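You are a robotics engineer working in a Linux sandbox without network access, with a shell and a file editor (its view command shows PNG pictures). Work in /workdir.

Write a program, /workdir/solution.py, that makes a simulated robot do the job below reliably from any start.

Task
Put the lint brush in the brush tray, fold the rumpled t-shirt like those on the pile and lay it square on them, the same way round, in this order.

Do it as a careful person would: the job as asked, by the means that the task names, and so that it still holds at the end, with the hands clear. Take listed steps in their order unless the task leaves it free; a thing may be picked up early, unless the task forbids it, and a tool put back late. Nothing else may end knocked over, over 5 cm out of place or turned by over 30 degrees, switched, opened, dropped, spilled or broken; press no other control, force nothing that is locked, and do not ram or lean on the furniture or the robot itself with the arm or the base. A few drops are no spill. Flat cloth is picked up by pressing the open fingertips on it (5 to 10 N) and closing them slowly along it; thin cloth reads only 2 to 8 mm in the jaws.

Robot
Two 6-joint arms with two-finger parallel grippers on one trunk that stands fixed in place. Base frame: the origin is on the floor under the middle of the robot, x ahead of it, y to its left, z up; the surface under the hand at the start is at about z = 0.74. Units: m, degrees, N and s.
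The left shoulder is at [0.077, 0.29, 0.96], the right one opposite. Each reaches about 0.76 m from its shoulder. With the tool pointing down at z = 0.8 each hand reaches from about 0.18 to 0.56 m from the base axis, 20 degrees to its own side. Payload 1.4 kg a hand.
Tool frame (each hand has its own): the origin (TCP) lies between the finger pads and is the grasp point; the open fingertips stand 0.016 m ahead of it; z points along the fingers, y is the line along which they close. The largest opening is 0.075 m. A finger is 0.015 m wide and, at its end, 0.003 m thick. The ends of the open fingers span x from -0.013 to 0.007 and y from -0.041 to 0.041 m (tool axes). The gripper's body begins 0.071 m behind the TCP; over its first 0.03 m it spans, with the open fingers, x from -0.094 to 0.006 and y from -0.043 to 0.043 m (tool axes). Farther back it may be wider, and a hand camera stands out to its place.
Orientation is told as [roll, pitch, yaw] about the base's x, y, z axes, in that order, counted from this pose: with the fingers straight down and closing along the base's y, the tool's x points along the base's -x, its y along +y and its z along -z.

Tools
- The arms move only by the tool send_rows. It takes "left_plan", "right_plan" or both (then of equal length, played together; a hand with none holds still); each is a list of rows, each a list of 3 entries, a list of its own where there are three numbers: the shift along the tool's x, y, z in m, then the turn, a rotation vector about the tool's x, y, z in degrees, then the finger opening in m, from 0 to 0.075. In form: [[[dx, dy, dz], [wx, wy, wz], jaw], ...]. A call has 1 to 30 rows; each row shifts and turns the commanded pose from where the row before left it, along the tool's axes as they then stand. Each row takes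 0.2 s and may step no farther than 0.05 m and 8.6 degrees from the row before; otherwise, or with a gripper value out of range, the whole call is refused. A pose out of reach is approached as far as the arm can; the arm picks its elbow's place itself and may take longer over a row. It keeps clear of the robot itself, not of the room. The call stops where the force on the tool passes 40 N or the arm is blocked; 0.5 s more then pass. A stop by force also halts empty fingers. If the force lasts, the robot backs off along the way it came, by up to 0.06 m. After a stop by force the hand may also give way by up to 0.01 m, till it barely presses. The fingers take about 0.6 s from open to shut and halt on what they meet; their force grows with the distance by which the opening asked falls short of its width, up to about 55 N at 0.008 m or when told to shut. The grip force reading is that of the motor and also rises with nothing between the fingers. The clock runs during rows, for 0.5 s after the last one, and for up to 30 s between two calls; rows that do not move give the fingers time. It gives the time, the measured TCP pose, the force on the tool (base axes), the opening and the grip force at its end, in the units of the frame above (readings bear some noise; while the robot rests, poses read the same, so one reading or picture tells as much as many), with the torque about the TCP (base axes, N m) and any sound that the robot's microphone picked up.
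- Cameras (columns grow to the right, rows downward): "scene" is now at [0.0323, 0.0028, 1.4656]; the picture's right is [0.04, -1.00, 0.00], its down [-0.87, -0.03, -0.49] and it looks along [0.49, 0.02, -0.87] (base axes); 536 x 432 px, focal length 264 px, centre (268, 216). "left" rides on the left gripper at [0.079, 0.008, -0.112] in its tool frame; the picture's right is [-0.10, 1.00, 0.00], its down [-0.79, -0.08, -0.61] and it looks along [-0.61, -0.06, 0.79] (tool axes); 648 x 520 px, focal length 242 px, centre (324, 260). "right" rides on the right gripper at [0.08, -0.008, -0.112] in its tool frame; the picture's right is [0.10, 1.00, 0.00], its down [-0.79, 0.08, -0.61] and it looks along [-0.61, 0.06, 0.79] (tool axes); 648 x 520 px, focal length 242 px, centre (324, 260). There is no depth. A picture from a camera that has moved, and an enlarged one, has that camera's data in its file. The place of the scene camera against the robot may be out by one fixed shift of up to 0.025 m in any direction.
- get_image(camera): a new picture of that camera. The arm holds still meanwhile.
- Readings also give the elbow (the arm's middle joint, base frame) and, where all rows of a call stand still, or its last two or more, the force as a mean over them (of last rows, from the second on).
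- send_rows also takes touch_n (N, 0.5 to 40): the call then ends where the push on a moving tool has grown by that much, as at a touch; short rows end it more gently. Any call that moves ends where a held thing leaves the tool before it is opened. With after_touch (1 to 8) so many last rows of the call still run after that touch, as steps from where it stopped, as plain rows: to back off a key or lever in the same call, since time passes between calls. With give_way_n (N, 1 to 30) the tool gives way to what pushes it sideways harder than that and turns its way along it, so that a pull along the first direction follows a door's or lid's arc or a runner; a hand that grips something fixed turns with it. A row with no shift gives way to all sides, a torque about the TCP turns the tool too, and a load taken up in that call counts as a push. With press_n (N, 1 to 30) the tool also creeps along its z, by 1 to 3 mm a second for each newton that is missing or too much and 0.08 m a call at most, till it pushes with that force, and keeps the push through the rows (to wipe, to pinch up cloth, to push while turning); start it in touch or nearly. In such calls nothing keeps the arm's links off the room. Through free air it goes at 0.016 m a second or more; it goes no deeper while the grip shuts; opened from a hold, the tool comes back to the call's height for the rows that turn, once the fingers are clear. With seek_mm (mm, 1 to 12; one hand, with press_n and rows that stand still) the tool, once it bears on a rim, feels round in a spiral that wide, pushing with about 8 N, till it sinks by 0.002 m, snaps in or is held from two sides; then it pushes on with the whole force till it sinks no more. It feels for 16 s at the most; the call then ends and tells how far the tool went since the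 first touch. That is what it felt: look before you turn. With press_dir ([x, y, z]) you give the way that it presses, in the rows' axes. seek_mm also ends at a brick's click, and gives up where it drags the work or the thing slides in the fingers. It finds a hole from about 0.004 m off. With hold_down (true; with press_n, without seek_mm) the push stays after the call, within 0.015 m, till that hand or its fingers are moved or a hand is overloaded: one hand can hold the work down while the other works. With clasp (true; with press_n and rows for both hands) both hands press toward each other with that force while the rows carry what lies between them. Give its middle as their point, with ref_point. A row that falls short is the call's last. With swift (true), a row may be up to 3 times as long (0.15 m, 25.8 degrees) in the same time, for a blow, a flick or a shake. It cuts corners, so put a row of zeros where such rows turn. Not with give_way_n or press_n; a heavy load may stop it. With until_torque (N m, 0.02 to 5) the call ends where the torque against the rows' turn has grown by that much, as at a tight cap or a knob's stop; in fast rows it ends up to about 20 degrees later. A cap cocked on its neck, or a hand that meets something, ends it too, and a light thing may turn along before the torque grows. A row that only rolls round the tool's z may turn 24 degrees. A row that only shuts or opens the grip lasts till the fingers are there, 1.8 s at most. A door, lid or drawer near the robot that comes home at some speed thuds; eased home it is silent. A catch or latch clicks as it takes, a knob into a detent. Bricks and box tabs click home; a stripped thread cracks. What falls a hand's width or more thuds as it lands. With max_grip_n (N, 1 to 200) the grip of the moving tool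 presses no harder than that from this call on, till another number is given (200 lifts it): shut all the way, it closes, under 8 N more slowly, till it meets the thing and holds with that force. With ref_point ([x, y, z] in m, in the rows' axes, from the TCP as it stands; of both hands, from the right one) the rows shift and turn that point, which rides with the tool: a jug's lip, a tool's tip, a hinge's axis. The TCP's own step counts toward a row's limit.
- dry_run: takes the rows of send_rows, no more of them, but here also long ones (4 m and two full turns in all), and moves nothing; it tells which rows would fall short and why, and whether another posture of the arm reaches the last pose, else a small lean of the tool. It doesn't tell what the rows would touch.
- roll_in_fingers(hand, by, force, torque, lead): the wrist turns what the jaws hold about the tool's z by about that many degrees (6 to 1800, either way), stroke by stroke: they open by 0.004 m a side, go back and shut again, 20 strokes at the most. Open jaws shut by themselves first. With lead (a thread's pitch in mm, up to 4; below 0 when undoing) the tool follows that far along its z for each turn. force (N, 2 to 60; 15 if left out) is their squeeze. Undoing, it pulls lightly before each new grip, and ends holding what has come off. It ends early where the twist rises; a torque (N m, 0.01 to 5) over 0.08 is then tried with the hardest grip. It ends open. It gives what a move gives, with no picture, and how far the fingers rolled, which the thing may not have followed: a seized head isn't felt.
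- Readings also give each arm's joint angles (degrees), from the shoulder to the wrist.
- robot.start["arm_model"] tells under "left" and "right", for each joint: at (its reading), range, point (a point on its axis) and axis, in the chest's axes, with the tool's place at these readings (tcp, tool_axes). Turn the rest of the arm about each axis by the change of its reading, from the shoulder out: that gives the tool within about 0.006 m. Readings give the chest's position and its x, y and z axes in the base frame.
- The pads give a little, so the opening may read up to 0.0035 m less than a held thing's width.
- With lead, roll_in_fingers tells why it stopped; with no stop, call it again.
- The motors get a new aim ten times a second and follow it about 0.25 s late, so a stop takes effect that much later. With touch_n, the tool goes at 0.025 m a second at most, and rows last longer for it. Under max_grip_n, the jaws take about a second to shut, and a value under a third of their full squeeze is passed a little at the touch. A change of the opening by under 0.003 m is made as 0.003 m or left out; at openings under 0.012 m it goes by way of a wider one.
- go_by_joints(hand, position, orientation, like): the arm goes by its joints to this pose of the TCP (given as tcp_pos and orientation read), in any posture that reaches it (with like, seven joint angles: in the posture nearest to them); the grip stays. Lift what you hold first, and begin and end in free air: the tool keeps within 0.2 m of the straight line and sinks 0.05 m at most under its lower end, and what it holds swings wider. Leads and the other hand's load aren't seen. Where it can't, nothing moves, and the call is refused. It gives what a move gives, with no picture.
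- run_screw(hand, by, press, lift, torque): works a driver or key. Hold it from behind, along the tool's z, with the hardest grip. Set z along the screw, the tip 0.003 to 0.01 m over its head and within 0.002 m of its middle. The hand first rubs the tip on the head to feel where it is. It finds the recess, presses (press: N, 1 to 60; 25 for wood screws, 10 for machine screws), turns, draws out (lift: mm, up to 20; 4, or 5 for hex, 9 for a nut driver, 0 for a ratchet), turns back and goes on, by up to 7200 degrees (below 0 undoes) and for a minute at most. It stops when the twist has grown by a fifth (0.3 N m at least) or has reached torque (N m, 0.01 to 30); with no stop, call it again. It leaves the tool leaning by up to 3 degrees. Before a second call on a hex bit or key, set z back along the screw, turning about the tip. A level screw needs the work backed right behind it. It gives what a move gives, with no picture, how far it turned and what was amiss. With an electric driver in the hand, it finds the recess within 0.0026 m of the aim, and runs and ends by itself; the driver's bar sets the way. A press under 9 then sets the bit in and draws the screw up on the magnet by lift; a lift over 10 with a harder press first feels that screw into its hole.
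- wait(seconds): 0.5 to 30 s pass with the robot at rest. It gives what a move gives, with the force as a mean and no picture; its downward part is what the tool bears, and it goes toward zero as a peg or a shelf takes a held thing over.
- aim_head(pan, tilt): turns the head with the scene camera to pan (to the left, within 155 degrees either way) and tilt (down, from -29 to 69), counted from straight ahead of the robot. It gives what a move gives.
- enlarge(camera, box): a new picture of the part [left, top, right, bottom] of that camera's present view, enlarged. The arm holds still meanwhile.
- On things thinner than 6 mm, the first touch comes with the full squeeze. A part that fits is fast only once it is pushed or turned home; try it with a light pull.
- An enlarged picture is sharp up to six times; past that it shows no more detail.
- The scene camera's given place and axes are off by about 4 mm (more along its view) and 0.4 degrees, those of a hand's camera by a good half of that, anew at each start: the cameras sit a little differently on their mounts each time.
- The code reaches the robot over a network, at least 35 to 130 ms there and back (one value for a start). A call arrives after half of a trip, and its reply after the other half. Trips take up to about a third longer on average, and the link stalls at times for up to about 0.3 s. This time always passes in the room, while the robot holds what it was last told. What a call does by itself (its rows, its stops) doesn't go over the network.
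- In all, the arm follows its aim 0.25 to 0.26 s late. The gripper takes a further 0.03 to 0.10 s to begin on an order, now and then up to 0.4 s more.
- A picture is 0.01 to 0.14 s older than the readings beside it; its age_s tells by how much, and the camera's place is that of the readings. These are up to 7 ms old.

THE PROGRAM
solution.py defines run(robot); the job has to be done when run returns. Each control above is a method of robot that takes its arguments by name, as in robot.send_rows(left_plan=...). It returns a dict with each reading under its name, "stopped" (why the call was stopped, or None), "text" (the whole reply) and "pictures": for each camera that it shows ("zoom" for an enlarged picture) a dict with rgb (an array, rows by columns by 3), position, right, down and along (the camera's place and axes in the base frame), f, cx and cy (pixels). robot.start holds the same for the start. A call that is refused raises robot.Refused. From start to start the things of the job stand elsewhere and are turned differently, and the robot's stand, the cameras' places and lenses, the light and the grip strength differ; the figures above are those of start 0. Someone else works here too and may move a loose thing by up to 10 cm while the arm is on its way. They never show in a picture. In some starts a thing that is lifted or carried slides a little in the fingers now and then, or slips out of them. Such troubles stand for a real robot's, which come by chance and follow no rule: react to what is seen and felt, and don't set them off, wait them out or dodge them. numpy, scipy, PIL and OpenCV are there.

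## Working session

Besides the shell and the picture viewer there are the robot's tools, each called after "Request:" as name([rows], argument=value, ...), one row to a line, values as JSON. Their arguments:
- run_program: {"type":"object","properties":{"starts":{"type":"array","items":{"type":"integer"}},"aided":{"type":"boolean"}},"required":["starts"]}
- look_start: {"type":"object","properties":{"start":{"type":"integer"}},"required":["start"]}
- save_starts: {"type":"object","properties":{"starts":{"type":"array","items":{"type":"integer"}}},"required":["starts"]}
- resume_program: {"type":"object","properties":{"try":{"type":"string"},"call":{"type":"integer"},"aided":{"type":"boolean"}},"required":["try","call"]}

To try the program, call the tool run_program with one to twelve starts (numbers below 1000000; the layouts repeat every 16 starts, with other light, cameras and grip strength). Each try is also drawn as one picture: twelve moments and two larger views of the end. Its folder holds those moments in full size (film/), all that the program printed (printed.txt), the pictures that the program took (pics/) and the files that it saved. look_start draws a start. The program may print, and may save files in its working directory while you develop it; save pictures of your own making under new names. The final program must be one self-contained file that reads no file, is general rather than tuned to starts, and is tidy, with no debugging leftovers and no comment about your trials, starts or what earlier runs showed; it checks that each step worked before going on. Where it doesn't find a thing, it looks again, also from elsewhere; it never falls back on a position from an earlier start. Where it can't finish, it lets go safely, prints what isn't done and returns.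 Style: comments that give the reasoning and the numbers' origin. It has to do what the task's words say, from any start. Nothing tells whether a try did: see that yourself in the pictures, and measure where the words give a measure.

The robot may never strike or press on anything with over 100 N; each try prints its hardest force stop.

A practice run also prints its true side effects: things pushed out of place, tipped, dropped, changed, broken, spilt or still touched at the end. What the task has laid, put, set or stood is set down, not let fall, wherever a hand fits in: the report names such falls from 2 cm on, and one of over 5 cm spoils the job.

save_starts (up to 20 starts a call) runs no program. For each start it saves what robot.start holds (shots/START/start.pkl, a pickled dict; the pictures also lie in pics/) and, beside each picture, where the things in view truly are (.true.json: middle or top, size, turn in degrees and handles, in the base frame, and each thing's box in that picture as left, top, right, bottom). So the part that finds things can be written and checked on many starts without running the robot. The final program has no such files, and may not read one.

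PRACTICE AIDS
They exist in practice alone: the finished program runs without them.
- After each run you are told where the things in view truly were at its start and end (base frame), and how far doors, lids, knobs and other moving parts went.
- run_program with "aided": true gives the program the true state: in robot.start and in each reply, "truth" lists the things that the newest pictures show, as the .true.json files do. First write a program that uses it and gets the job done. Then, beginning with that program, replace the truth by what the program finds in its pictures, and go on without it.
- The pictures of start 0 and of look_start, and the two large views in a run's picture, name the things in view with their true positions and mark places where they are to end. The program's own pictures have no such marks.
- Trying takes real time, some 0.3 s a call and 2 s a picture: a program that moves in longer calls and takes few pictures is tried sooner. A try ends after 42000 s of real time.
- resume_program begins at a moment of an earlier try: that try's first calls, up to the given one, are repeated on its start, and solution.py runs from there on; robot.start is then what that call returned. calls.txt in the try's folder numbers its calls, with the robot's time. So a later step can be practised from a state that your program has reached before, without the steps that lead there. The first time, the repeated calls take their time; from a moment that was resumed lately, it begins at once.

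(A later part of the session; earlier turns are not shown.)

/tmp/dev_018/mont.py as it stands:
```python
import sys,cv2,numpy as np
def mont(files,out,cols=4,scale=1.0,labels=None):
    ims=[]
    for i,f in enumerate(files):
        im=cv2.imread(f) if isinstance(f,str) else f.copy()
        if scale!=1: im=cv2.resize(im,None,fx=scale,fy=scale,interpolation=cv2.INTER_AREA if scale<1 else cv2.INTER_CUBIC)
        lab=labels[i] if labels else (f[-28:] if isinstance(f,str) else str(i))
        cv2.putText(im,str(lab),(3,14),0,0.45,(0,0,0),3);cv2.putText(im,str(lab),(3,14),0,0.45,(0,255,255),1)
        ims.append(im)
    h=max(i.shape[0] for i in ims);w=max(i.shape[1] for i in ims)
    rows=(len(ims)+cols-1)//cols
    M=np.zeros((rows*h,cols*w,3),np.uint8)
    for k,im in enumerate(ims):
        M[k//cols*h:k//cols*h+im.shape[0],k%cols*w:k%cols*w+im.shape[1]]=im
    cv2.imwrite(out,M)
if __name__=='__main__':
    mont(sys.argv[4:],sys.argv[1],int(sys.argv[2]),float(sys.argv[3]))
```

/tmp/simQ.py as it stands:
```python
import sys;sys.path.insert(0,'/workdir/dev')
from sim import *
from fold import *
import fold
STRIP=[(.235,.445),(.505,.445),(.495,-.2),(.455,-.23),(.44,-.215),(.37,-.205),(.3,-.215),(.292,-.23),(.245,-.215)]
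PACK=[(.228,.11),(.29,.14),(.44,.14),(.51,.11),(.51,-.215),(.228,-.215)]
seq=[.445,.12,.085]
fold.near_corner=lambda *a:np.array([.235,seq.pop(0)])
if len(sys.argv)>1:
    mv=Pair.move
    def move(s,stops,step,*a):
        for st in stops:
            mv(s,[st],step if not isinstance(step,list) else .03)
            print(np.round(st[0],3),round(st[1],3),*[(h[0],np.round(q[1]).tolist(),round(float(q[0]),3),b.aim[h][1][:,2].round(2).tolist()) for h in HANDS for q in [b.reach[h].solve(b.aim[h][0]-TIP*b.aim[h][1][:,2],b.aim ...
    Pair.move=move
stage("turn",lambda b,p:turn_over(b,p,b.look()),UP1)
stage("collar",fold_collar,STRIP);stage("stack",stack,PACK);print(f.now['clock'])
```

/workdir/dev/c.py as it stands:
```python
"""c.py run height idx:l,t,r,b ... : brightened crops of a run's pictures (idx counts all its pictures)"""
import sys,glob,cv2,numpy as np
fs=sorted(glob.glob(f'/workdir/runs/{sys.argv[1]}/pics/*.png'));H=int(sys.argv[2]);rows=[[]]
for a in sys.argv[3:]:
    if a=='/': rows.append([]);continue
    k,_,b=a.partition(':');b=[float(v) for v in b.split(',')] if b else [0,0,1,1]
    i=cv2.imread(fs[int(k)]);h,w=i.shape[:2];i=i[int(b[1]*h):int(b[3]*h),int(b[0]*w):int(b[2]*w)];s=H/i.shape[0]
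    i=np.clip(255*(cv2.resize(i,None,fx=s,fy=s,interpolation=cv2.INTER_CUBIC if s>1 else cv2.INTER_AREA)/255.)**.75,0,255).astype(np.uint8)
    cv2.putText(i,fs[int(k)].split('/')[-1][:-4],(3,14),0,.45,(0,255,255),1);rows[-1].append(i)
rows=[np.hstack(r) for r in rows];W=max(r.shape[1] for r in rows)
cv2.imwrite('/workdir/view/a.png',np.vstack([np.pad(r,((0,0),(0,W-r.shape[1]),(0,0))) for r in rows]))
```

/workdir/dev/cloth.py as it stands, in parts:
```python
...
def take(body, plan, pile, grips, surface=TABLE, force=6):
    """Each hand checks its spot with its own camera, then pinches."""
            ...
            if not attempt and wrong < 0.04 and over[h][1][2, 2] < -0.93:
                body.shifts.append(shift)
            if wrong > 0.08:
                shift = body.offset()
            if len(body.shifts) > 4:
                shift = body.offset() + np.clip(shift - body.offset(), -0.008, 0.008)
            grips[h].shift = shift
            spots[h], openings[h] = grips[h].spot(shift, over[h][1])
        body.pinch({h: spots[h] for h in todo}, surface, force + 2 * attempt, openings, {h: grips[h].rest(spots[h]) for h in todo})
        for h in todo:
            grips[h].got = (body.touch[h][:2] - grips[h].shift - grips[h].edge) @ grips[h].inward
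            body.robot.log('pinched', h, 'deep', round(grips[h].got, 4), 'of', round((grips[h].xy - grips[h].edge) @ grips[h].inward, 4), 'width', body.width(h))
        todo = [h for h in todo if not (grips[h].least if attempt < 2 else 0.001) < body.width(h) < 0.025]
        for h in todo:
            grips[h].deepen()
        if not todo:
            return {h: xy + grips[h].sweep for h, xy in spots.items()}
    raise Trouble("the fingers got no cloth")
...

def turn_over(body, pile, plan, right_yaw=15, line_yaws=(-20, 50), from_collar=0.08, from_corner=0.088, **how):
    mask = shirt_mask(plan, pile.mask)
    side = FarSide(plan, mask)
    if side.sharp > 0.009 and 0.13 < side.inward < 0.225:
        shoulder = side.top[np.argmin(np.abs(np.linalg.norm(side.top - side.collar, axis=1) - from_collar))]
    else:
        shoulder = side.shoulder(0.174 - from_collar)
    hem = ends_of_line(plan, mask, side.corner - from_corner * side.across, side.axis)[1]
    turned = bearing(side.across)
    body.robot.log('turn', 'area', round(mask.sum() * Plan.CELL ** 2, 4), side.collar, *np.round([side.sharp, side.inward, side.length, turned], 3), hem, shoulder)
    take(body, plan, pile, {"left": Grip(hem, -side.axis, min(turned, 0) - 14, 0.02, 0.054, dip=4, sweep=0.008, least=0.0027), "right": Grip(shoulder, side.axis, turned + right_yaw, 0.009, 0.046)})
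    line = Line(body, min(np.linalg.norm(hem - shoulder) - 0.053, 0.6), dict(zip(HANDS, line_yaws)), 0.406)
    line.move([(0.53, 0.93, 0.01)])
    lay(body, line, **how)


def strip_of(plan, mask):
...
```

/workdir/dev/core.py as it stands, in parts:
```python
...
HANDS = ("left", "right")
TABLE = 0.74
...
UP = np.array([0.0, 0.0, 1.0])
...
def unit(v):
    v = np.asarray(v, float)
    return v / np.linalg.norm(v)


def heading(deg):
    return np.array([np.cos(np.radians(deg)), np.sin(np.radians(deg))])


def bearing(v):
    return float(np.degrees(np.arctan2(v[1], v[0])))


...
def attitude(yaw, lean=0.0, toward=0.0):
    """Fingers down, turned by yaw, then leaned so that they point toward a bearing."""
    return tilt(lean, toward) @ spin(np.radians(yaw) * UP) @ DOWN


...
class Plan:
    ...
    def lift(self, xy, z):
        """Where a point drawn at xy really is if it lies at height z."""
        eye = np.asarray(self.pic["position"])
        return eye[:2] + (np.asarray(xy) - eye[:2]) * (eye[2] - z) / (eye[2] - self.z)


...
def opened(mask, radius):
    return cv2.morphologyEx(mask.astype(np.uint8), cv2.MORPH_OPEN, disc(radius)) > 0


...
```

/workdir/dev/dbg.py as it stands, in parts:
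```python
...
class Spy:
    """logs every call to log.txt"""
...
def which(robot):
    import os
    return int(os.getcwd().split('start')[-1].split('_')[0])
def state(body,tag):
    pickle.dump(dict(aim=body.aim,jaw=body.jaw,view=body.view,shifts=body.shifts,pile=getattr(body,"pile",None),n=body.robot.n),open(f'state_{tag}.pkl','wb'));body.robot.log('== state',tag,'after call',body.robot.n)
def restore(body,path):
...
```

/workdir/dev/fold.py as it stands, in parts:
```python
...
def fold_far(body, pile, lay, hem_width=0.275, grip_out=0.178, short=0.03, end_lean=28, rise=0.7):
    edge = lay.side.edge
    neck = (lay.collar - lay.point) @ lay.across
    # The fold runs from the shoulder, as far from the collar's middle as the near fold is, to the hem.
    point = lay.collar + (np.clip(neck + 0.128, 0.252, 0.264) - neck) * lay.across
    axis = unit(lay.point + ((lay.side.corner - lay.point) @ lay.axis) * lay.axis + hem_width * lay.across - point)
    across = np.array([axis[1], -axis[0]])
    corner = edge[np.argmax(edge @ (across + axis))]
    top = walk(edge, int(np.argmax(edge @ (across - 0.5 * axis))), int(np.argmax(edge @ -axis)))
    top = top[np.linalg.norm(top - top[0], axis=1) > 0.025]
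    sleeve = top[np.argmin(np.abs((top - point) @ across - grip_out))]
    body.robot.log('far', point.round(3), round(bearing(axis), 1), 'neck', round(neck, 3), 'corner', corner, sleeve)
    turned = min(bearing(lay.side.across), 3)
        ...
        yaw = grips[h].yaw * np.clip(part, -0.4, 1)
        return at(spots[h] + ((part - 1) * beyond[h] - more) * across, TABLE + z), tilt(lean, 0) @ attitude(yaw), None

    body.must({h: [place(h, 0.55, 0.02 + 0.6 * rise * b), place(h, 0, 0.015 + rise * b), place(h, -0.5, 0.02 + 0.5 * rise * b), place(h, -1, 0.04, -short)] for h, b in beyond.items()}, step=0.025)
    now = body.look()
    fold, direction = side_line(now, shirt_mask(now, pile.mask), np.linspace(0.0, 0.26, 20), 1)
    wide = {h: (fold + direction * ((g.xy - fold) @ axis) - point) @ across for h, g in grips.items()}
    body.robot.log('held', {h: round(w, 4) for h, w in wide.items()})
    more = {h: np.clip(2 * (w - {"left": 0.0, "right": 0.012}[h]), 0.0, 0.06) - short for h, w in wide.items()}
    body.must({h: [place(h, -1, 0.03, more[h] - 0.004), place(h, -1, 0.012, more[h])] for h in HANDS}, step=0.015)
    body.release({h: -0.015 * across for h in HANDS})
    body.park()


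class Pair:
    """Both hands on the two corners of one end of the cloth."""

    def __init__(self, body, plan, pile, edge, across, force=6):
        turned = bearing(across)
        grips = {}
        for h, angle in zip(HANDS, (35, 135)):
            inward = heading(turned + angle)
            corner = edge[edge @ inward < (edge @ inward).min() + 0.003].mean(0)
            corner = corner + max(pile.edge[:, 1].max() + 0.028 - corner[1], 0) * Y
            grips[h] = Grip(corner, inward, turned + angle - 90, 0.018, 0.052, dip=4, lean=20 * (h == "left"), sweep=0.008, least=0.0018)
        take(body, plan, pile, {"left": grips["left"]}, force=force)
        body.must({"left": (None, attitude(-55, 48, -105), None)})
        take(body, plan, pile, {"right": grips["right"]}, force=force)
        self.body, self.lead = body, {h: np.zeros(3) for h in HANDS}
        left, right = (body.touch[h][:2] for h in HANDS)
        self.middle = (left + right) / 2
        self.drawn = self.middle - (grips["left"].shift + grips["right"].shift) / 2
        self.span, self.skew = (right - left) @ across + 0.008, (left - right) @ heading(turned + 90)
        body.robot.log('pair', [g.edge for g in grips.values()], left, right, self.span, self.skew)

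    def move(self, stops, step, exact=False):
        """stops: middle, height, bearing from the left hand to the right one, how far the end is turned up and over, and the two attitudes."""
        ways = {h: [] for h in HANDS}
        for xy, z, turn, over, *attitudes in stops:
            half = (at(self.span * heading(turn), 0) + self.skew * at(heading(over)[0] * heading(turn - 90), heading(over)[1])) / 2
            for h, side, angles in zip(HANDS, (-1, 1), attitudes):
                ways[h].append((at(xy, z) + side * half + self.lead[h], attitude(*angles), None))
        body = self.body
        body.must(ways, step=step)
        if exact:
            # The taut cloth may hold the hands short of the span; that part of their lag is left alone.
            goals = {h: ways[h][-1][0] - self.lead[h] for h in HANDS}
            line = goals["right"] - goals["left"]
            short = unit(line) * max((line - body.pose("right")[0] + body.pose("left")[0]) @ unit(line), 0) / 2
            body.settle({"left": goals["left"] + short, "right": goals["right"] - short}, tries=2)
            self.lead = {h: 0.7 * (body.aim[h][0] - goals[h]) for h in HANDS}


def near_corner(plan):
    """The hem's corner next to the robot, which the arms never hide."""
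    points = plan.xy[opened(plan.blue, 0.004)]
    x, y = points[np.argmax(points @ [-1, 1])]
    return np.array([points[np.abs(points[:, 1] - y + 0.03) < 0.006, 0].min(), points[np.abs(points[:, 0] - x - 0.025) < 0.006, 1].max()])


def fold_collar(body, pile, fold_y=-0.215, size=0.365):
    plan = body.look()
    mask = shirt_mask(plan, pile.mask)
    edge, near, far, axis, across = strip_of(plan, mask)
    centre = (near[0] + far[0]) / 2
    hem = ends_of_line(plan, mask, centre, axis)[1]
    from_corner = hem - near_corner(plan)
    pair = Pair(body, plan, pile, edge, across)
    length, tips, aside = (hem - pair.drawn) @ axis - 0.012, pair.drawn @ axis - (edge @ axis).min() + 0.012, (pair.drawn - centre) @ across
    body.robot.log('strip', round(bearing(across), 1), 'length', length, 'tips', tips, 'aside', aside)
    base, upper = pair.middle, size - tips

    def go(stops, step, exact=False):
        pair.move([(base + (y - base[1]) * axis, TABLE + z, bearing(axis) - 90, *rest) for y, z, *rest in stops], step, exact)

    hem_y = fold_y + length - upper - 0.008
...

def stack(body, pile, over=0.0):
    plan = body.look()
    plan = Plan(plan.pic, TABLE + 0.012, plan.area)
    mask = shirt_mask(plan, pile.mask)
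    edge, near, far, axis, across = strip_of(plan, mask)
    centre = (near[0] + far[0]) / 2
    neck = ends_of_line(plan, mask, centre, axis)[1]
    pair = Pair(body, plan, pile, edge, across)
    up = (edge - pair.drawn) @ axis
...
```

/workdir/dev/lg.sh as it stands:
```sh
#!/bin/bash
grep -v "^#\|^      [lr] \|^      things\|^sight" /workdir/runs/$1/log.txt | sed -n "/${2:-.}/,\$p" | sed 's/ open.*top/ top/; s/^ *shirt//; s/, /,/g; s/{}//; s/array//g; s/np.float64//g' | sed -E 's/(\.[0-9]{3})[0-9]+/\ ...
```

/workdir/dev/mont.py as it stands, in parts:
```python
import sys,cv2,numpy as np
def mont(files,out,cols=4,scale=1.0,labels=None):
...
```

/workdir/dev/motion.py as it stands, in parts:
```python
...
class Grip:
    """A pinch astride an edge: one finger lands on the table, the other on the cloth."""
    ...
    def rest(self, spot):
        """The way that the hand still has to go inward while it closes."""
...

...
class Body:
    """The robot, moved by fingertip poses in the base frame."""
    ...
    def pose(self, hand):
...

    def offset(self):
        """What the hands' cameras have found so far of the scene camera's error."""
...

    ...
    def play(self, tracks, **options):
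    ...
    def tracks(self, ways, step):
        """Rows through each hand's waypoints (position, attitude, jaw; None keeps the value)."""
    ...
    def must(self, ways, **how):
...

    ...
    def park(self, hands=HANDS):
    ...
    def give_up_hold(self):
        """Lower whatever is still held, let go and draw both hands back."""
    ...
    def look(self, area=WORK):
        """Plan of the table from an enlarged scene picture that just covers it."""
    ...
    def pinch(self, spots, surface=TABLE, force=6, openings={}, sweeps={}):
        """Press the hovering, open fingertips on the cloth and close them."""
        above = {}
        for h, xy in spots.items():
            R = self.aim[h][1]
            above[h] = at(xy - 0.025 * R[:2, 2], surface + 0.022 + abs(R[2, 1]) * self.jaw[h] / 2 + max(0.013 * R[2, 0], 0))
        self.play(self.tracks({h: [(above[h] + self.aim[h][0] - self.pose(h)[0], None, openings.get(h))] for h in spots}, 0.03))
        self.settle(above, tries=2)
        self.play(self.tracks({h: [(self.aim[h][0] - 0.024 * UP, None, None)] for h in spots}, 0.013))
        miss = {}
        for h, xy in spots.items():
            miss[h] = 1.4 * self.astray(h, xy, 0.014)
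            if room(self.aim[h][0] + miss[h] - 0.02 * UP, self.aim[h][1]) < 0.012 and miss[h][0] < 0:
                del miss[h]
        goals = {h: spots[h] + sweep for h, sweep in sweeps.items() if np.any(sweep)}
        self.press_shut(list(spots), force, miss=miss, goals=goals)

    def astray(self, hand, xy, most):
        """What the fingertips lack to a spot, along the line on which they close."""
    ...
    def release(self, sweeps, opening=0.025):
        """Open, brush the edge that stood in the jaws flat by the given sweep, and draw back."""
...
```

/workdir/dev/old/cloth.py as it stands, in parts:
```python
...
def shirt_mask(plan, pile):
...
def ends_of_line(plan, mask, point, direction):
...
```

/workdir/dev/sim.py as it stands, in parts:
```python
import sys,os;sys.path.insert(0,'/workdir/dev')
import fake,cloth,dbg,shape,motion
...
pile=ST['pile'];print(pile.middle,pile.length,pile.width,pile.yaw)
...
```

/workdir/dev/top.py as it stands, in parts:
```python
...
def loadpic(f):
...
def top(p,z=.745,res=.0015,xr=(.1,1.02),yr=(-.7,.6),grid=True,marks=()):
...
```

View /workdir/view/a.png

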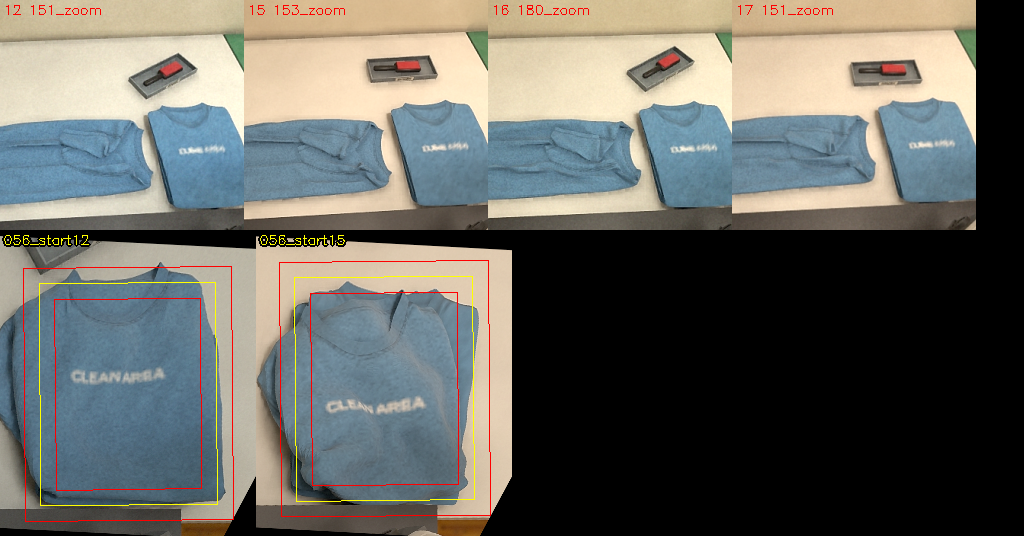

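```bash
cd /workdir; sed -n '/state strip/,$p' runs/056_start13/log.txt | sed -n '/pinched left/,/pinched right/p' | grep "^      r\|^sight\|STOP" | cut -c1-110; grep -h "^held\|^far" runs/05[46]*/log.txt | sed 's/np.float64//g; s/corner.*//' | paste - - | cut -c1-110; grep -h "^lay" runs/056*/log.txt | awk 'NR%3==0' | cut -c1-150; grep -B2 -A2 "STOP" runs/056_start14/log.txt | cut -c1-140 | head; grep -B4 -A1 "STOP" runs/056_start16/log.txt | cut -c1-140 | head -6; CAM=right S=13 ROW=1 python3 dev/seq.py 056 'state strip' 260 0 1; cp view/a.png view/b.png; python3 dev/c.py 056_start14 260 -2:.5,.2,.8,.45;python3 - <<'E'
import cv2,numpy as np
a=cv2.imread('/workdir/view/a.png');b=cv2.imread('/workdir/view/b.png');cv2.imwrite('/workdir/view/a.png',np.hstack([b,a]))
E
```

```text
      r [0.4743, -0.2296, 0.8097] [3.5, 0.7, 46.5] F [-7.0, -2.0, 0.2] w 0.0515 g 0.1
sight right [ 0.464 -0.225] [-0.02 -0.  ] 0.009
      r [0.4786, -0.229, 0.788] [2.5, -0.8, 46.5] F [7.0, 1.6, 4.7] w 0.0515 g 0.1
      r [0.4779, -0.2289, 0.7871] [1.5, -1.8, 46.6] F [6.8, 2.7, 6.8] w 0.0515 g 0.0
      r [0.4772, -0.2305, 0.7862] [0.6, -3.0, 46.5] F [7.8, 2.7, 9.2] w 0.0515 g 0.0
      r [0.4774, -0.2309, 0.7831] [0.3, -3.0, 46.6] F [0.4, 1.3, 17.2] w 0.0512 g 0.1
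      r [0.475, -0.2289, 0.7836] [-4.2, -3.8, 47.6] F [0.1, -2.2, 11.8] w 0.039 g 2.6
      r [0.4738, -0.2277, 0.7835] [-6.5, -3.9, 47.6] F [6.7, -2.2, 11.1] w 0.0282 g 2.7
      r [0.4469, -0.1994, 0.7732] [-2.4, -4.4, 48.7] F [1.6, 0.1, 9.0] w 0.0154 g 1.0
      r [0.4243, -0.2011, 0.7598] [1.5, -1.1, 47.8] F [0.7, -0.5, 5.5] w 0.0 g 4.4
      r [0.4108, -0.2027, 0.8123] [4.0, 1.8, 47.2] F [-1.7, -2.3, -1.4] w 0.0 g 4.1
far [ 0.494 -0.248] 89.0 neck 0.134 	held {'left': (0.0108), 'right': (0.0306)}
far [ 0.477 -0.247] 89.0 neck 0.128 	held {'left': (0.0249), 'right': (0.0258)}
far [ 0.502 -0.234] 90.8 neck 0.144 	held {'left': (0.0424), 'right': (0.0327)}
far [ 0.471 -0.255] 87.2 neck 0.121 	held {'left': (0.0307), 'right': (0.0308)}
far [ 0.468 -0.249] 87.2 neck 0.103 	held {'left': (0.0355), 'right': (0.0223)}
far [ 0.504 -0.252] 89.5 neck 0.128 	held {'left': (0.0268), 'right': (0.0255)}
far [ 0.486 -0.237] 88.9 neck 0.13 	held {'left': (0.0343), 'right': (0.0271)}
far [ 0.487 -0.251] 89.5 neck 0.14 	held {'left': (0.0193), 'right': (0.0386)}
far [ 0.483 -0.22 ] 87.7 neck 0.126 	held {'left': (0.0343), 'right': (0.023)}
far [ 0.484 -0.243] 87.5 neck 0.128 	held {'left': (0.0258), 'right': (0.0239)}
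far [ 0.504 -0.217] 88.4 neck 0.127 	held {'left': (0.0295), 'right': (0.0242)}
lay False True {'area': 0.258, 'skew': 3.097, 'wide': 0.356, 'collar': 0.13, 'sleeve': 0.095, 'rough': 0.015, 'turned': 0.391, 'white': 0.0}
lay False True {'area': 0.271, 'skew': 1.755, 'wide': 0.376, 'collar': 0.14, 'sleeve': 0.113, 'rough': 0.011, 'turned': 0.386, 'white': 0.0}
lay False True {'area': 0.254, 'skew': 1.572, 'wide': 0.353, 'collar': 0.126, 'sleeve': 0.11, 'rough': 0.011, 'turned': -0.496, 'white': 0.0}
lay False True {'area': 0.262, 'skew': 0.959, 'wide': 0.375, 'collar': 0.128, 'sleeve': 0.098, 'rough': 0.014, 'turned': -0.886, 'white': 0.0}
lay False False {'area': 0.256, 'skew': 5.301, 'wide': 0.34, 'collar': 0.127, 'sleeve': 0.101, 'rough': 0.013, 'turned': 0.138, 'white': 0.0}
      shirt [[0.212, 0.164, 0.742], [0.201, -0.19, 0.764], [0.577, -0.237, 0.743], [0.594, 0.231, 0.747]] neck [0.597, -0.049, 0.77] open 0.
      things [('lint brush', [0.33, 0.206, 0.78], 3.0, 4, [0.185, 0.048, 0.025]), ('brush tray', [0.737, -0.311, 0.744], -97.0, None, [0.25,
#26 send_rows {'right_plan': 23} t=41.9 real=35 STOP stopped in row 23 (right hand): the held thing left the tool; the commanded pose is now
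      r [0.7338, -0.2796, 0.8469] [43.0, 0.5, -95.7] F [0.6, 0.1, 0.2] w 0.0008 g 0.0
#27 send_rows {'left_plan': 1, 'right_plan': 1} t=43.5 real=36
      r [0.2924, 0.2029, 0.8007] [20.7, 1.0, -3.4] F [4.6, 5.0, -3.6] w 0.0175 g 0.1
#25 enlarge {'camera': 'scene', 'box': [73, 123, 506, 333]} t=None real=32
      shirt [[0.212, 0.164, 0.742], [0.201, -0.19, 0.764], [0.577, -0.237, 0.743], [0.594, 0.231, 0.747]] neck [0.597, -0.049, 0.77] open 0.
      things [('lint brush', [0.318, 0.224, 0.757], -4.0, 5, [0.185, 0.048, 0.025]), ('brush tray', [0.726, -0.392, 0.744], -59.0, None, [0.
#26 send_rows {'right_plan': 24} t=37.7 real=32 STOP stopped in row 1 (right hand): the held thing left the tool; the commanded pose is now 
      r [0.2929, 0.203, 0.8045] [20.8, 0.9, -3.5] F [0.0, 0.7, -0.3] w 0.0 g 20.7
```

View /workdir/view/a.png

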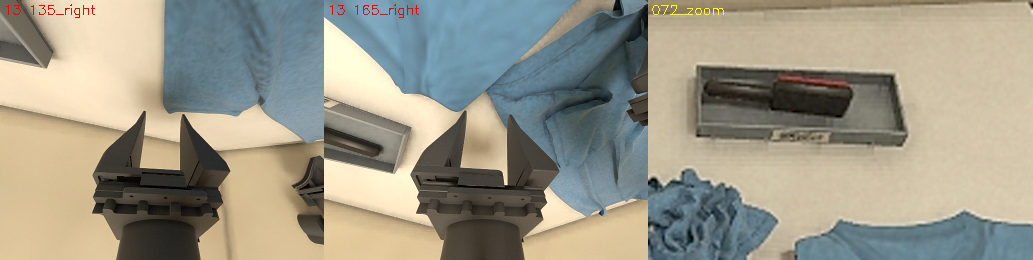

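```bash
cd /workdir; python3 - <<'E'
import glob,re
for d in sorted(glob.glob('runs/05[1-6]*')+glob.glob('runs/04[6-9]*')):
    try: t=open(d+'/log.txt').read().split('== state')[0]
    except: continue
    for seg in t.split('pad right')[1:]:
        seg=seg.split('\nbrush')[0];pre,_,post=seg.partition('enlarge')
        R=lambda s:[(round(float(z)*1000),round(float(w)*1e4),round(float(g))) for z,w,g in re.findall(r'  r \[\S+ \S+ (\S+)\].* w (\S+) g (\S+)',s)]
        b=re.search(r"lint brush', (\[.*?\]), \S+ (\d+)",post);p=re.findall(r'  r (\[.*?\])',pre)[-1]
        print(d[5:],R(pre)[-3:],R(post)[:1],b and b.groups(),p,'SLIP'*('left the tool' in seg))
E
```

```text
047_start0 [(767, 240, 30), (774, 220, 32), (799, 216, 30)] [(834, 216, 30)] ('[0.324, 0.205, 0.781]', '16') [0.2925, 0.205, 0.7987] 
047_start1 [(770, 240, 32), (774, 231, 32), (803, 231, 32)] [(829, 229, 32)] ('[0.333, 0.203, 0.784]', '6') [0.2974, 0.2115, 0.8028] 
047_start2 [(772, 236, 35), (777, 222, 35), (800, 222, 34)] [(832, 222, 34)] ('[0.324, 0.212, 0.78]', '10') [0.2849, 0.212, 0.8005] 
047_start3 [(773, 355, 32), (779, 352, 33), (802, 352, 33)] [(830, 350, 33)] ('[0.333, 0.208, 0.779]', '3') [0.306, 0.2181, 0.8016] 
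047_start4 [(781, 240, 27), (786, 225, 29), (809, 225, 29)] [(832, 225, 29)] ('[0.33, 0.247, 0.779]', '7') [0.2895, 0.2688, 0.8087] 
047_start5 [(770, 243, 31), (777, 224, 34), (809, 224, 35)] [(829, 224, 35)] ('[0.327, 0.208, 0.789]', '9') [0.2905, 0.2053, 0.8087] 
048_start0 [(768, 233, 29), (774, 220, 32), (798, 220, 32)] [(833, 220, 32)] ('[0.326, 0.206, 0.781]', '11') [0.2964, 0.2047, 0.7985] 
048_start1 [(768, 246, 32), (774, 227, 31), (804, 227, 32)] [(826, 227, 32)] ('[0.336, 0.197, 0.785]', '8') [0.3014, 0.2035, 0.8037] 
048_start1 [(800, 447, 0), (927, 447, 0), (1014, 726, 0)] [] ('[0.748, -0.316, 0.756]', '0') [0.1801, -0.4802, 1.0139] 
048_start2 [(771, 241, 32), (777, 222, 35), (800, 222, 36)] [(833, 222, 36)] ('[0.325, 0.211, 0.779]', '10') [0.2847, 0.2112, 0.7996] 
048_start3 [(773, 350, 31), (777, 350, 31), (805, 350, 31)] [(828, 349, 30)] ('[0.332, 0.207, 0.782]', '2') [0.3056, 0.2135, 0.8052] 
048_start4 [(781, 237, 30), (786, 222, 28), (809, 222, 28)] [(834, 222, 27)] ('[0.331, 0.246, 0.778]', '7') [0.2895, 0.2687, 0.8086] 
048_start5 [(769, 247, 32), (776, 222, 33), (805, 222, 33)] [(829, 222, 33)] ('[0.325, 0.206, 0.786]', '11') [0.289, 0.2017, 0.8053] 
054_start10 [(772, 245, 31), (780, 219, 30), (802, 219, 30)] [(828, 219, 29)] ('[0.334, 0.197, 0.778]', '10') [0.2917, 0.2092, 0.8019] 
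054_start11 [(768, 248, 30), (775, 224, 29), (798, 224, 29)] [(833, 218, 31)] ('[0.338, 0.198, 0.779]', '10') [0.3032, 0.2008, 0.7979] 
054_start6 [(772, 241, 30), (778, 224, 29), (802, 224, 29)] [(829, 218, 32)] ('[0.319, 0.21, 0.781]', '10') [0.283, 0.2135, 0.8024] 
054_start7 [(768, 240, 32), (776, 216, 32), (803, 216, 32)] [(826, 216, 32)] ('[0.319, 0.207, 0.783]', '12') [0.2857, 0.2099, 0.8027] 
054_start8 [(769, 234, 30), (774, 224, 31), (806, 224, 31)] [(828, 224, 31)] ('[0.311, 0.201, 0.789]', '10') [0.2762, 0.1991, 0.8055] 
054_start9 [(765, 241, 28), (771, 224, 27), (798, 224, 28)] [(828, 224, 28)] ('[0.33, 0.198, 0.783]', '10') [0.2848, 0.1937, 0.798] 
056_start12 [(770, 230, 33), (774, 221, 31), (804, 221, 31)] [(830, 221, 31)] ('[0.317, 0.211, 0.785]', '8') [0.2779, 0.2121, 0.8042] 
056_start13 [(771, 246, 31), (779, 221, 33), (800, 221, 33)] [(829, 221, 33)] ('[0.323, 0.212, 0.777]', '10') [0.285, 0.2245, 0.7999] 
056_start14 [(766, 320, 32), (771, 316, 32), (796, 316, 31)] [(847, 8, 0)] ('[0.33, 0.206, 0.78]', '4') [0.3015, 0.2054, 0.796] SLIP
056_start15 [(769, 245, 31), (777, 222, 29), (797, 222, 29)] [(833, 222, 29)] ('[0.335, 0.196, 0.775]', '8') [0.3004, 0.2002, 0.7967] 
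056_start16 [(767, 237, 31), (772, 225, 29), (801, 175, 0)] [(804, 0, 21)] ('[0.318, 0.224, 0.757]', '5') [0.2924, 0.2029, 0.8007] SLIP
056_start16 [(765, 246, 32), (771, 228, 23), (794, 228, 32)] [(835, 228, 32)] ('[0.311, 0.209, 0.777]', '6') [0.2819, 0.2065, 0.794] 
056_start17 [(772, 230, 31), (777, 219, 31), (804, 219, 31)] [(828, 219, 31)] ('[0.334, 0.201, 0.782]', '4') [0.3014, 0.206, 0.8045] 
```

```bash
cd /workdir; dev/lg.sh 056_start12 "state packet" | grep neck | sed 's/.*neck//' | tr '\n' ' '; grep "state strip" runs/056*/log.txt; python3 - <<'E'
s=open('dev/fold.py').read()
a=s.index('class Pair');b=s.index('    def move(self, stops')
s=s[:a]+'''class Pair:
    """Both hands on the two corners at the right end of the cloth."""

    def __init__(self, body, plan, pile, mask, deep, thick):
        edge, near, far, axis, across = strip_of(plan, mask)
        turned = bearing(across)
        grips = {}
        for h, side, angle in zip(HANDS, (near, far), (35, 148)):
            inward = heading(turned + angle)
            rim = edge[np.abs((edge - side[0]) @ across) < 0.04]
            corner = plan.lift(rim[rim @ inward < (rim @ inward).min() + 0.003].mean(0), TABLE + (thick if h == "right" else 0.005))
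            corner = corner + max(pile.edge[:, 1].max() + 0.036 - corner[1], 0) * Y
            grips[h] = Grip(corner, inward, turned + angle - 90, deep, deep + 0.034, dip=4, lean=20 * (h == "left" and corner[1] < -0.17), sweep=deep - 0.01, least=0.0018)
        take(body, plan, pile, {"left": grips["left"]})
        body.must({"left": (None, attitude(-55, 48, -105), None)})
        take(body, plan, pile, {"right": grips["right"]})
        self.body, self.lead = body, {h: np.zeros(3) for h in HANDS}
        left, right = (body.touch[h][:2] for h in HANDS)
        self.middle = (left + right) / 2
        self.drawn = self.middle - (grips["left"].shift + grips["right"].shift) / 2
        self.span, self.skew = (right - left) @ across + 0.008, (left - right) @ axis
        body.robot.log('pair', [g.edge for g in grips.values()], left, right, self.span, self.skew)

'''+s[b:]
a=s.index('def near_corner');b=s.index('def stack')
s=s[:a]+'''def hem_corner(plan):
    """The hem's far corner, which the arms don't hide while they hold the shoulders."""
    points = plan.xy[opened(plan.blue, 0.004) & (plan.xy[..., 1] > -0.05)]
    x, y = points[np.argmax(points @ [1, 1])]
    return np.array([points[np.abs(points[:, 1] - y + 0.05) < 0.01, 0].max(), points[np.abs(points[:, 0] - x + 0.04) < 0.01, 1].max()])


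def fold_collar(body, pile, end=0.16, size=0.355):
    plan = body.look()
    mask = shirt_mask(plan, pile.mask)
    edge, near, far, axis, across = strip_of(plan, mask)
    centre = (near[0] + far[0]) / 2
    hem = ends_of_line(plan, mask, centre, axis)[1]
    from_corner = hem - hem_corner(plan)
    pair = Pair(body, plan, pile, mask, 0.018, 0.012)
    length, tips, aside = (hem - pair.drawn) @ axis - 0.012, pair.drawn @ axis - (edge @ axis).min() + 0.012, (pair.drawn - centre) @ across
    body.robot.log('strip', round(bearing(across), 1), 'length', length, 'tips', tips, 'aside', aside)
    base, beyond_hem = pair.middle, 2 * (size - tips) - length + 0.008

    def go(stops, step, exact=False):
        pair.move([(base + (y - base[1]) * axis, TABLE + z, bearing(axis) - 90, *rest) for y, z, *rest in stops], step, exact)

    turn = max(end - beyond_hem - length + 0.075, -0.39)
    go([(base[1] - 0.03, 0.11, 30, (-55, 50, -95), (58, 5, 20)), (turn, 0.19, 50, (-55, 64, -80), (58, 10, 0))], 0.03, True)
    hem = hem_corner(body.look()) + from_corner + body.offset()
    body.robot.log('top', round(turn, 3), 'hem', round(end - beyond_hem, 3), hem)
    base = base + (-0.2 - base[1]) * axis
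    axis, end = unit(hem + aside * across - base), hem[1] + beyond_hem
    go([(turn + 0.1, 0.17, 90, (-45, 55, -75), (58, 5, 0)), (turn + 0.21, 0.125, 135, (-15, 40, -65), (55, 5, 20))], 0.03)
    body.look()
    go([(end - 0.24, 0.1, 150, (35, 28, -60), (45, 8, 30))], 0.03)
    body.look()
    go([(end - 0.17, 0.095, 160, (52, 22, -50), (5, 12, 35)), (end - 0.06, 0.09, 160, (62, 18, -45), (-55, 22, 45))], 0.03)
    body.look()
    go([(end - 0.003, 0.04, 180, (66, 16, -45), (-60, 28, 50))], 0.02, True)
    body.play(body.tracks({h: [(body.aim[h][0] - 0.024 * UP, None, None)] for h in HANDS}, 0.013))
    turned = bearing(axis) - 90
    body.release({"left": 0.018 * heading(turned + 150), "right": 0.024 * heading(turned + 35)})
    body.park()


'''+s[b:]
s=s.replace("pair = Pair(body, plan, pile, edge, across)","pair = Pair(body, plan, pile, mask, 0.021, 0.03)")
open('dev/fold.py','w').write(s)
s=open('dev/motion.py').read()
s=s.replace('''        miss = {}
        for h, xy in spots.items():
''','''        if any(self.pose(h)[0][2] > surface + 0.025 and self.pose(h)[0][1] < -0.2 for h in spots):
            self.play(self.tracks({h: [(self.aim[h][0] + 0.06 * UP, None, None)] for h in spots}, 0.03))
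            return False
        miss = {}
        for h, xy in spots.items():
''').replace("miss=miss, goals=goals)\n","miss=miss, goals=goals)\n        return True\n")
open('dev/motion.py','w').write(s)
s=open('dev/cloth.py').read()
s=s.replace('''        body.pinch({h: spots[h] for h in todo}, surface, force + 2 * attempt, openings, {h: grips[h].rest(spots[h]) for h in todo})
''','''        if not body.pinch({h: spots[h] for h in todo}, surface, force + 2 * attempt, openings, {h: grips[h].rest(spots[h]) for h in todo}):
            body.robot.log('pinched nothing: on the pile')
            grips[min(todo, key=lambda h: spots[h][1])].xy += 0.014 * Y
            continue
''').replace("from_collar=0.08","from_collar=0.09")
open('dev/cloth.py','w').write(s)
s=open('/tmp/simQ.py').read()
s=s.replace("seq=[.445,.12,.085]","seq=[.445,.165]").replace("fold.near_corner=lambda *a:np.array([.235","fold.hem_corner=lambda *a:np.array([.505").replace("PACK=[(.228,.11),(.29,.14),(.44,.14),(.51,.11),(.51,-.215),(.228,-.215)]","PACK=[(.228,.18),(.29,.21),(.44,.21),(.51,.18),(.51,-.145),(.228,-.145)]")
open('/tmp/simQ.py','w').write(s)
E
python3 /tmp/simQ.py v | sed '/-- stack/,$ {/^\[/d}'; python3 - <<'E'
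import glob,re,numpy as np
z=[]
for f in glob.glob('/workdir/runs/05[46]*/log.txt'):
    t=open(f).read().split('state brush')[-1];C=t.split('\n#')
    for a,b in zip(C,C[1:]):
        if 'press_n' in b.split('\n')[0] and 'press_n' not in a.split('\n')[0]: z+=[(float(m[1])) for m in re.findall(r'  [lr] \[\S+ (\S+), (\S+)\] \[',a) if float(m[0])<-.15]
print(np.sort(z)[::-1][:14])
E
```

```text
 [0.389,0.177,0.745] top 0.797   [0.597,-0.155,0.744] top 0.886   [0.629,-0.263,0.765] top 0.906   [0.604,-0.351,0.742] top 0.932   [0.571,-0.386,0.742] top 0.936   [0.564,-0.393,0.752] top 0.928   [0.561,-0.389,0.765] top 0.827  runs/056_start12/log.txt:== state strip after call 125
runs/056_start13/log.txt:== state strip after call 123
runs/056_start15/log.txt:== state strip after call 126
runs/056_start16/log.txt:== state strip after call 149
runs/056_start17/log.txt:== state strip after call 125
[ 0.35925879 -0.40008081] 0.35367617797851564 0.28262661743164064 0.4373640716075897
-- turn from call 1
-- collar from call 22
[ 0.379 -0.229] 0.85 ('l', [10.0, 64.0, -15.0], 0.088, [-0.07, -0.76, -0.64]) ('r', [59.0, 90.0, -44.0], 0.071, [0.08, 0.03, -1.0])
CLOSE call 40 -0.005 Lrail-Rupper 6 [[0.27, -0.38, 0.94], [0.48, -0.38, 0.94]]
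[ 0.379 -0.39 ] 0.93 ('l', [-25.0, 80.0, -21.0], 0.049, [0.18, -0.97, -0.14]) ('r', [65.0, 91.0, -64.0], 0.071, [0.17, 0.0, -0.98])
CLOSE call 41 -0.01 Lrail-Rupper 3 [[0.27, -0.28, 0.93], [0.49, -0.29, 0.91]]
[ 0.379 -0.29 ] 0.91 ('l', [8.0, 83.0, -25.0], 0.072, [0.21, -0.79, -0.57]) ('r', [68.0, 89.0, -52.0], 0.061, [0.09, 0.0, -1.0])
CLOSE call 42 -0.0 Lrail-Rupper 0 [[0.27, -0.26, 0.92], [0.49, -0.27, 0.91]]
[ 0.379 -0.18 ] 0.865 ('l', [12.0, 88.0, -47.0], 0.138, [0.27, -0.58, -0.77]) ('r', [64.0, 90.0, -37.0], 0.056, [0.08, 0.03, -1.0])
[ 0.378 -0.079] 0.84 ('l', [14.0, 87.0, -89.0], 0.21, [0.23, -0.41, -0.88]) ('r', [63.0, 90.0, -17.0], 0.035, [0.12, 0.07, -0.99])
[ 0.378 -0.009] 0.835 ('l', [18.0, 89.0, -100.0], 0.25, [0.24, -0.29, -0.93]) ('r', [62.0, 91.0, 26.0], 0.023, [0.17, 0.12, -0.98])
[0.377 0.101] 0.83 ('l', [22.0, 86.0, -93.0], 0.304, [0.22, -0.22, -0.95]) ('r', [42.0, 93.0, 93.0], 0.046, [0.26, 0.26, -0.93])
[0.377 0.158] 0.78 ('l', [9.0, 82.0, -84.0], 0.342, [0.19, -0.19, -0.96]) ('r', [29.0, 94.0, 102.0], 0.045, [0.3, 0.36, -0.88])
-- stack from call 50
CLOSE call 75 0.01 left platform 1 [[0.22, -0.27, 0.81], [0.22, -0.51, 0.81]]
CLOSE call 76 0.01 left platform 3 [[0.21, -0.26, 0.81], [0.2, -0.52, 0.81]]
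139.2
[0.7872 0.7844 0.7831 0.778  0.7776 0.7769 0.7757 0.7754 0.773  0.7728
 0.7722 0.7721 0.7721 0.7717]
```

```bash
cd /workdir; sed -i 's/np.clip(neck + 0.128, 0.252, 0.264)/np.clip(neck + 0.135, 0.264, 0.274)/; s/0.012}\[h\]), 0.0, 0.06) - short/0.012}[h]), 0.0, 0.05) - short/' dev/fold.py; cat > solution.py <<'E'
import sys;sys.path.insert(0,'/workdir/dev')
from fold import *
import dbg,traceback
def run(robot):
    robot=dbg.Spy(robot);b=Body(robot);dbg.restore(b,f'/workdir/runs/056_start{dbg.which(robot)}/state_strip.pkl');pile=b.pile
    try:
        fold_collar(b,pile);dbg.state(b,'packet');b.look((0.18, 0.6, -0.22, 0.28))
        stack(b,pile);dbg.state(b,'done')
    except Exception as e: print(repr(e),traceback.format_exc().split('\n')[-6:-3]);b.give_up_hold()
    b.look();b.look((.16,.62,-.6,-.2))
E
```

```text
(no output)
```

Request:
resume_program(try="056_start12", call=125, aided=true)

```text
start 12: the program ran to its end; ended at 348 s after 83 calls; force stops 0; side effects: none; picture: runs/057_start12/film.png
truly, at the start (base frame, m): lint brush middle [0.38, 0.317, 0.752], turned -44.0 degrees; brush tray top [0.699, -0.361, 0.744], turned -61.0 degrees; cleanroom t-shirt middle [0.451, -0.041, 0.754], its own corners (two of the hem, then the upper outer ends) [[0.212, 0.164, 0.742], [0.201, -0.19, 0.764], [0.577, -0.237, 0.743], [0.594, 0.231, 0.747]], the middle of its top edge [0.597, -0.049, 0.77], 44% lying open; folded cleanroom t-shirt middle [0.367, -0.396, 0.769], turned -89.0 degrees; folded cleanroom t-shirt middle [0.385, -0.403, 0.749], turned -91.0 degrees
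truly, at the end (base frame, m): lint brush middle [0.696, -0.356, 0.756], turned -61.0 degrees; brush tray top [0.698, -0.361, 0.744], turned -61.0 degrees; cleanroom t-shirt middle [0.339, -0.402, 0.793], its own corners (two of the hem, then the upper outer ends) [[0.473, -0.415, 0.786], [0.431, -0.507, 0.79], [0.285, -0.404, 0.784], [0.406, -0.459, 0.787]], the middle of its top edge [0.517, -0.462, 0.781], 28% lying open; folded cleanroom t-shirt middle [0.367, -0.396, 0.769], turned -89.0 degrees; folded cleanroom t-shirt middle [0.385, -0.403, 0.749], turned -91.0 degrees
```

```bash
cd /workdir; dev/lg.sh 057_start12 | cut -c1-140; ROW=1 python3 dev/seq.py 057 '^top' 250 0:.15,.3,.8,.8 1:.15,.3,.8,.8 3 ; cp view/a.png view/b.png; cd dev; python3 fin.py 1 .00196 057_start12; cd ..; cat > dev/j.py <<'E'
"""j.py h|v : join view/b.png and view/a.png into view/a.png"""
import cv2,numpy as np,sys
ims=[cv2.imread(f'/workdir/view/{k}.png') for k in 'ba'];ax=int(sys.argv[1]=='v');M=max(i.shape[ax] for i in ims)
cv2.imwrite('/workdir/view/a.png',np.concatenate([np.pad(i,[(0,M-i.shape[a] if a==ax else 0) for a in range(3)]) for i in ims],1-ax))
E
python3 dev/j.py h
```

```text
 [[0.309,0.431,0.747],[0.409,0.428,0.757],[0.411,-0.111,0.758],[0.428,-0.109,0.745]] neck [0.382,-0.222,0.742] top 0.777 
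pinched left deep 0.028 of 0.018 width 0.004
pinched right deep 0.022 of 0.018 width 0.004
pair [([ 0.258     ,-0.215]),([ 0.487,-0.199])] [ 0.287  -0.225] [ 0.461 -0.189] 0.183 -0.028
strip 2.5 length 0.631 tips 0.051 aside 0.002
 [[0.297,0.183,0.747],[0.4,0.182,0.758],[0.419,-0.315,0.862],[0.435,-0.323,0.852]] neck [0.394,-0.412,0.891] top 0.937 
top -0.381 hem 0.176 [0.344 0.197]
 [[0.297,0.183,0.747],[0.4,0.182,0.758],[0.396,-0.181,0.745],[0.419,-0.132,0.808]] neck [0.364,-0.195,0.838] top 0.885 
 [[0.297,0.183,0.747],[0.4,0.182,0.758],[0.383,-0.108,0.745],[0.402,-0.034,0.79]] neck [0.355,-0.073,0.812] top 0.873 
 [[0.298,0.183,0.747],[0.401,0.183,0.754],[0.363,-0.021,0.745],[0.366,0.097,0.775]] neck [0.336,0.109,0.818] top 0.874 
== state packet after call 38
 [[0.3,0.188,0.746],[0.397,0.189,0.75],[0.358,0.007,0.745],[0.365,0.139,0.747]] neck [0.342,0.184,0.761] top 0.815 
pinched left deep 0.032 of 0.021 width 0.007
pinched right deep 0.025 of 0.021 width 0.002
pair [([ 0.227,-0.088]),([ 0.485,-0.050])] [ 0.246 -0.081] [ 0.455 -0.048] 0.219 -9.890e-05
packet 8.9 wide 0.271 0.281 up -0.035 0.294 aside 0.004 diag 0.297 (([0.305,0.089]),178.559,0.109)
 [[0.537,-0.24,0.749],[0.598,-0.314,0.771],[0.465,-0.399,0.813],[0.557,-0.314,0.776]] neck [0.606,-0.222,0.747] top 0.9 
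 [[0.557,-0.324,0.774],[0.578,-0.426,0.758],[0.426,-0.453,0.815],[0.544,-0.402,0.786]] neck [0.605,-0.337,0.742] top 0.914 
 [[0.528,-0.392,0.785],[0.53,-0.495,0.788],[0.365,-0.469,0.837],[0.49,-0.464,0.788]] neck [0.576,-0.419,0.749] top 0.933 
 [[0.486,-0.418,0.785],[0.467,-0.518,0.789],[0.313,-0.455,0.841],[0.433,-0.479,0.786]] neck [0.548,-0.454,0.781] top 0.937 
 [[0.474,-0.416,0.785],[0.435,-0.51,0.789],[0.301,-0.41,0.833],[0.409,-0.463,0.785]] neck [0.526,-0.463,0.781] top 0.929 
== state done after call 81
 [[0.473,-0.415,0.786],[0.431,-0.507,0.79],[0.285,-0.404,0.784],[0.406,-0.459,0.787]] neck [0.517,-0.462,0.781] top 0.842 
```

View /workdir/view/a.png

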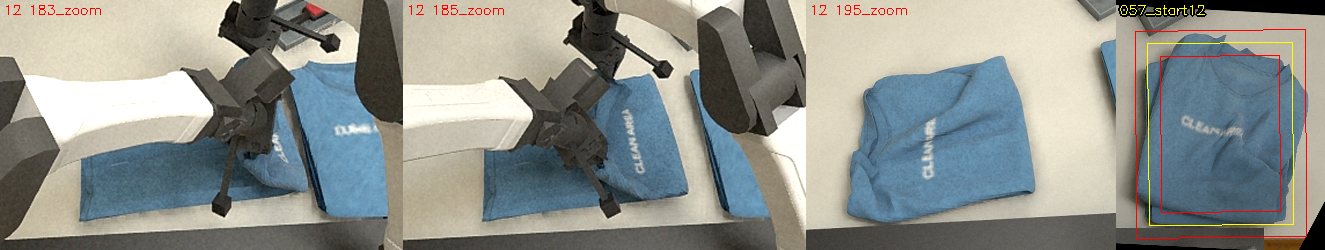

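```bash
cd /workdir; ls runs/057_start12/pics | grep png | tr '\n' ' '; python3 dev/c.py 057_start12 330 6:.15,.35,.7,.8 7 / 9 10:0,0,1,.8; sed -n '/^top/,/state packet/p' runs/057_start12/log.txt | grep "^      [lr]" | sed -n '5,14p' | cut -c6-95
```

```text
153_zoom.png 155_left.png 166_right.png 180_zoom.png 183_zoom.png 185_zoom.png 187_zoom.png 195_zoom.png 196_zoom.png 198_left.png 210_right.png 224_zoom.png 226_zoom.png 229_zoom.png 231_zoom.png 233_zoom.png 242_zoom.png 243_zoom.png  l [0.265, 0.1226, 0.8627] [-19.9, 4.4, 60.9] F [2.7, -4.2, -3.0] w 0.0038 g 30.1
 r [0.4318, 0.1091, 0.8389] [19.8, 4.6, -53.0] F [7.7, 6.5, -1.2] w 0.0042 g 34.1
 l [0.2648, 0.18, 0.8115] [-18.7, 5.0, 65.0] F [0.5, -2.8, 2.9] w 0.0042 g 29.7
 r [0.4285, 0.1607, 0.8024] [24.8, 9.1, -56.7] F [-5.8, -6.1, 1.4] w 0.0042 g 33.5
 l [0.2648, 0.186, 0.7986] [-18.6, 4.9, 64.9] F [-0.4, -2.5, 3.4] w 0.0042 g 30.6
 r [0.4274, 0.1662, 0.799] [25.3, 9.5, -56.7] F [2.5, 1.5, 0.8] w 0.0042 g 33.6
 l [0.2647, 0.188, 0.7972] [-18.8, 5.0, 64.9] F [0.7, -2.7, 3.0] w 0.0042 g 30.4
 r [0.4285, 0.1666, 0.7989] [25.7, 9.6, -56.7] F [1.0, 1.2, 1.6] w 0.0042 g 33.5
 l [0.2686, 0.1853, 0.7778] [-20.1, 5.6, 64.6] F [0.8, 0.7, 13.4] w 0.0038 g 30.2
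 r [0.4314, 0.1707, 0.7801] [26.8, 9.9, -56.4] F [-0.4, 0.9, 2.8] w 0.0042 g 34.3
```

View /workdir/view/a.png

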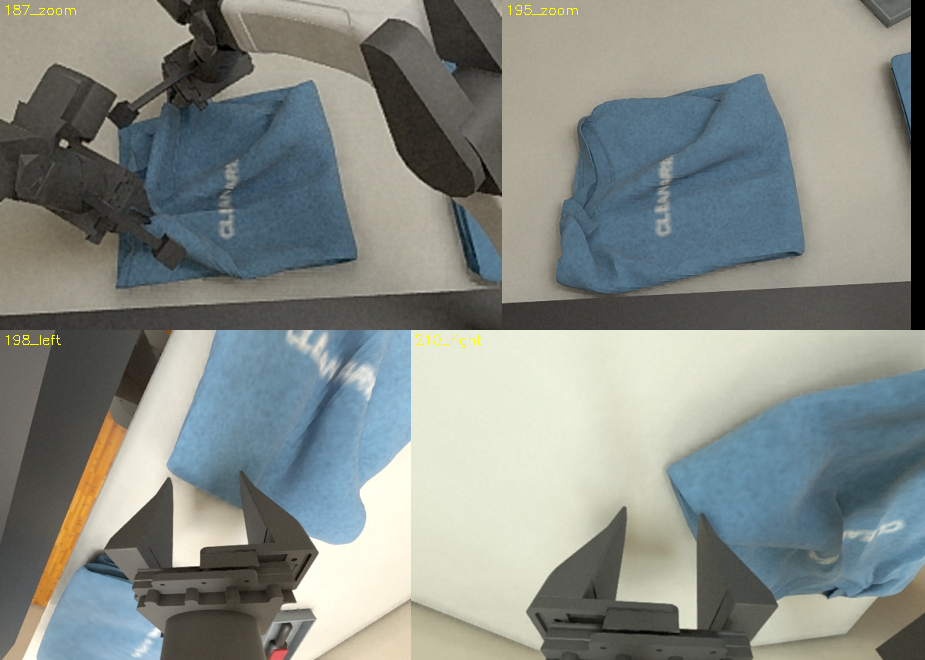

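```bash
cd /workdir; cat > dev/tow.py <<'E'
"""tow.py res pattern... : top views of the tow's pictures with the true neck marked"""
import sys,glob,re,os
from top import *
from mont import mont
ims=[];lab=[];ks=[int(k) for k in os.environ.get('K','0,1,2').split(',')]
for pat in sys.argv[2:]:
  for d in sorted(glob.glob('/workdir/runs/'+pat)):
    t=open(d+'/log.txt').read();m=re.search('^packet ',t,re.M)
    if not m: continue
    k0=len(re.findall(r'#\d+ enlarge',t[:m.start()]));z=sorted(glob.glob(d+'/pics/*zoom.png'));N=[eval(n) for n in re.findall(r'neck (\[.*?\])',t[m.start():])]
    for k in ks:
        p=loadpic(z[k0+k]);p['position']=p['position']+[.004,.001,-.013]
        ims.append(top(p,z=.755,res=float(sys.argv[1]),xr=(.3,.78),yr=(-.6,.05),marks=N[k:k+1]));lab.append(d.split('/')[-1])
mont(ims,'/workdir/view/a.png',int(os.environ.get('C',len(ks))),1,lab)
E
cd dev; python3 tow.py .0024 056_start12 056_start15 '057*'
```

```text
(no output)
```

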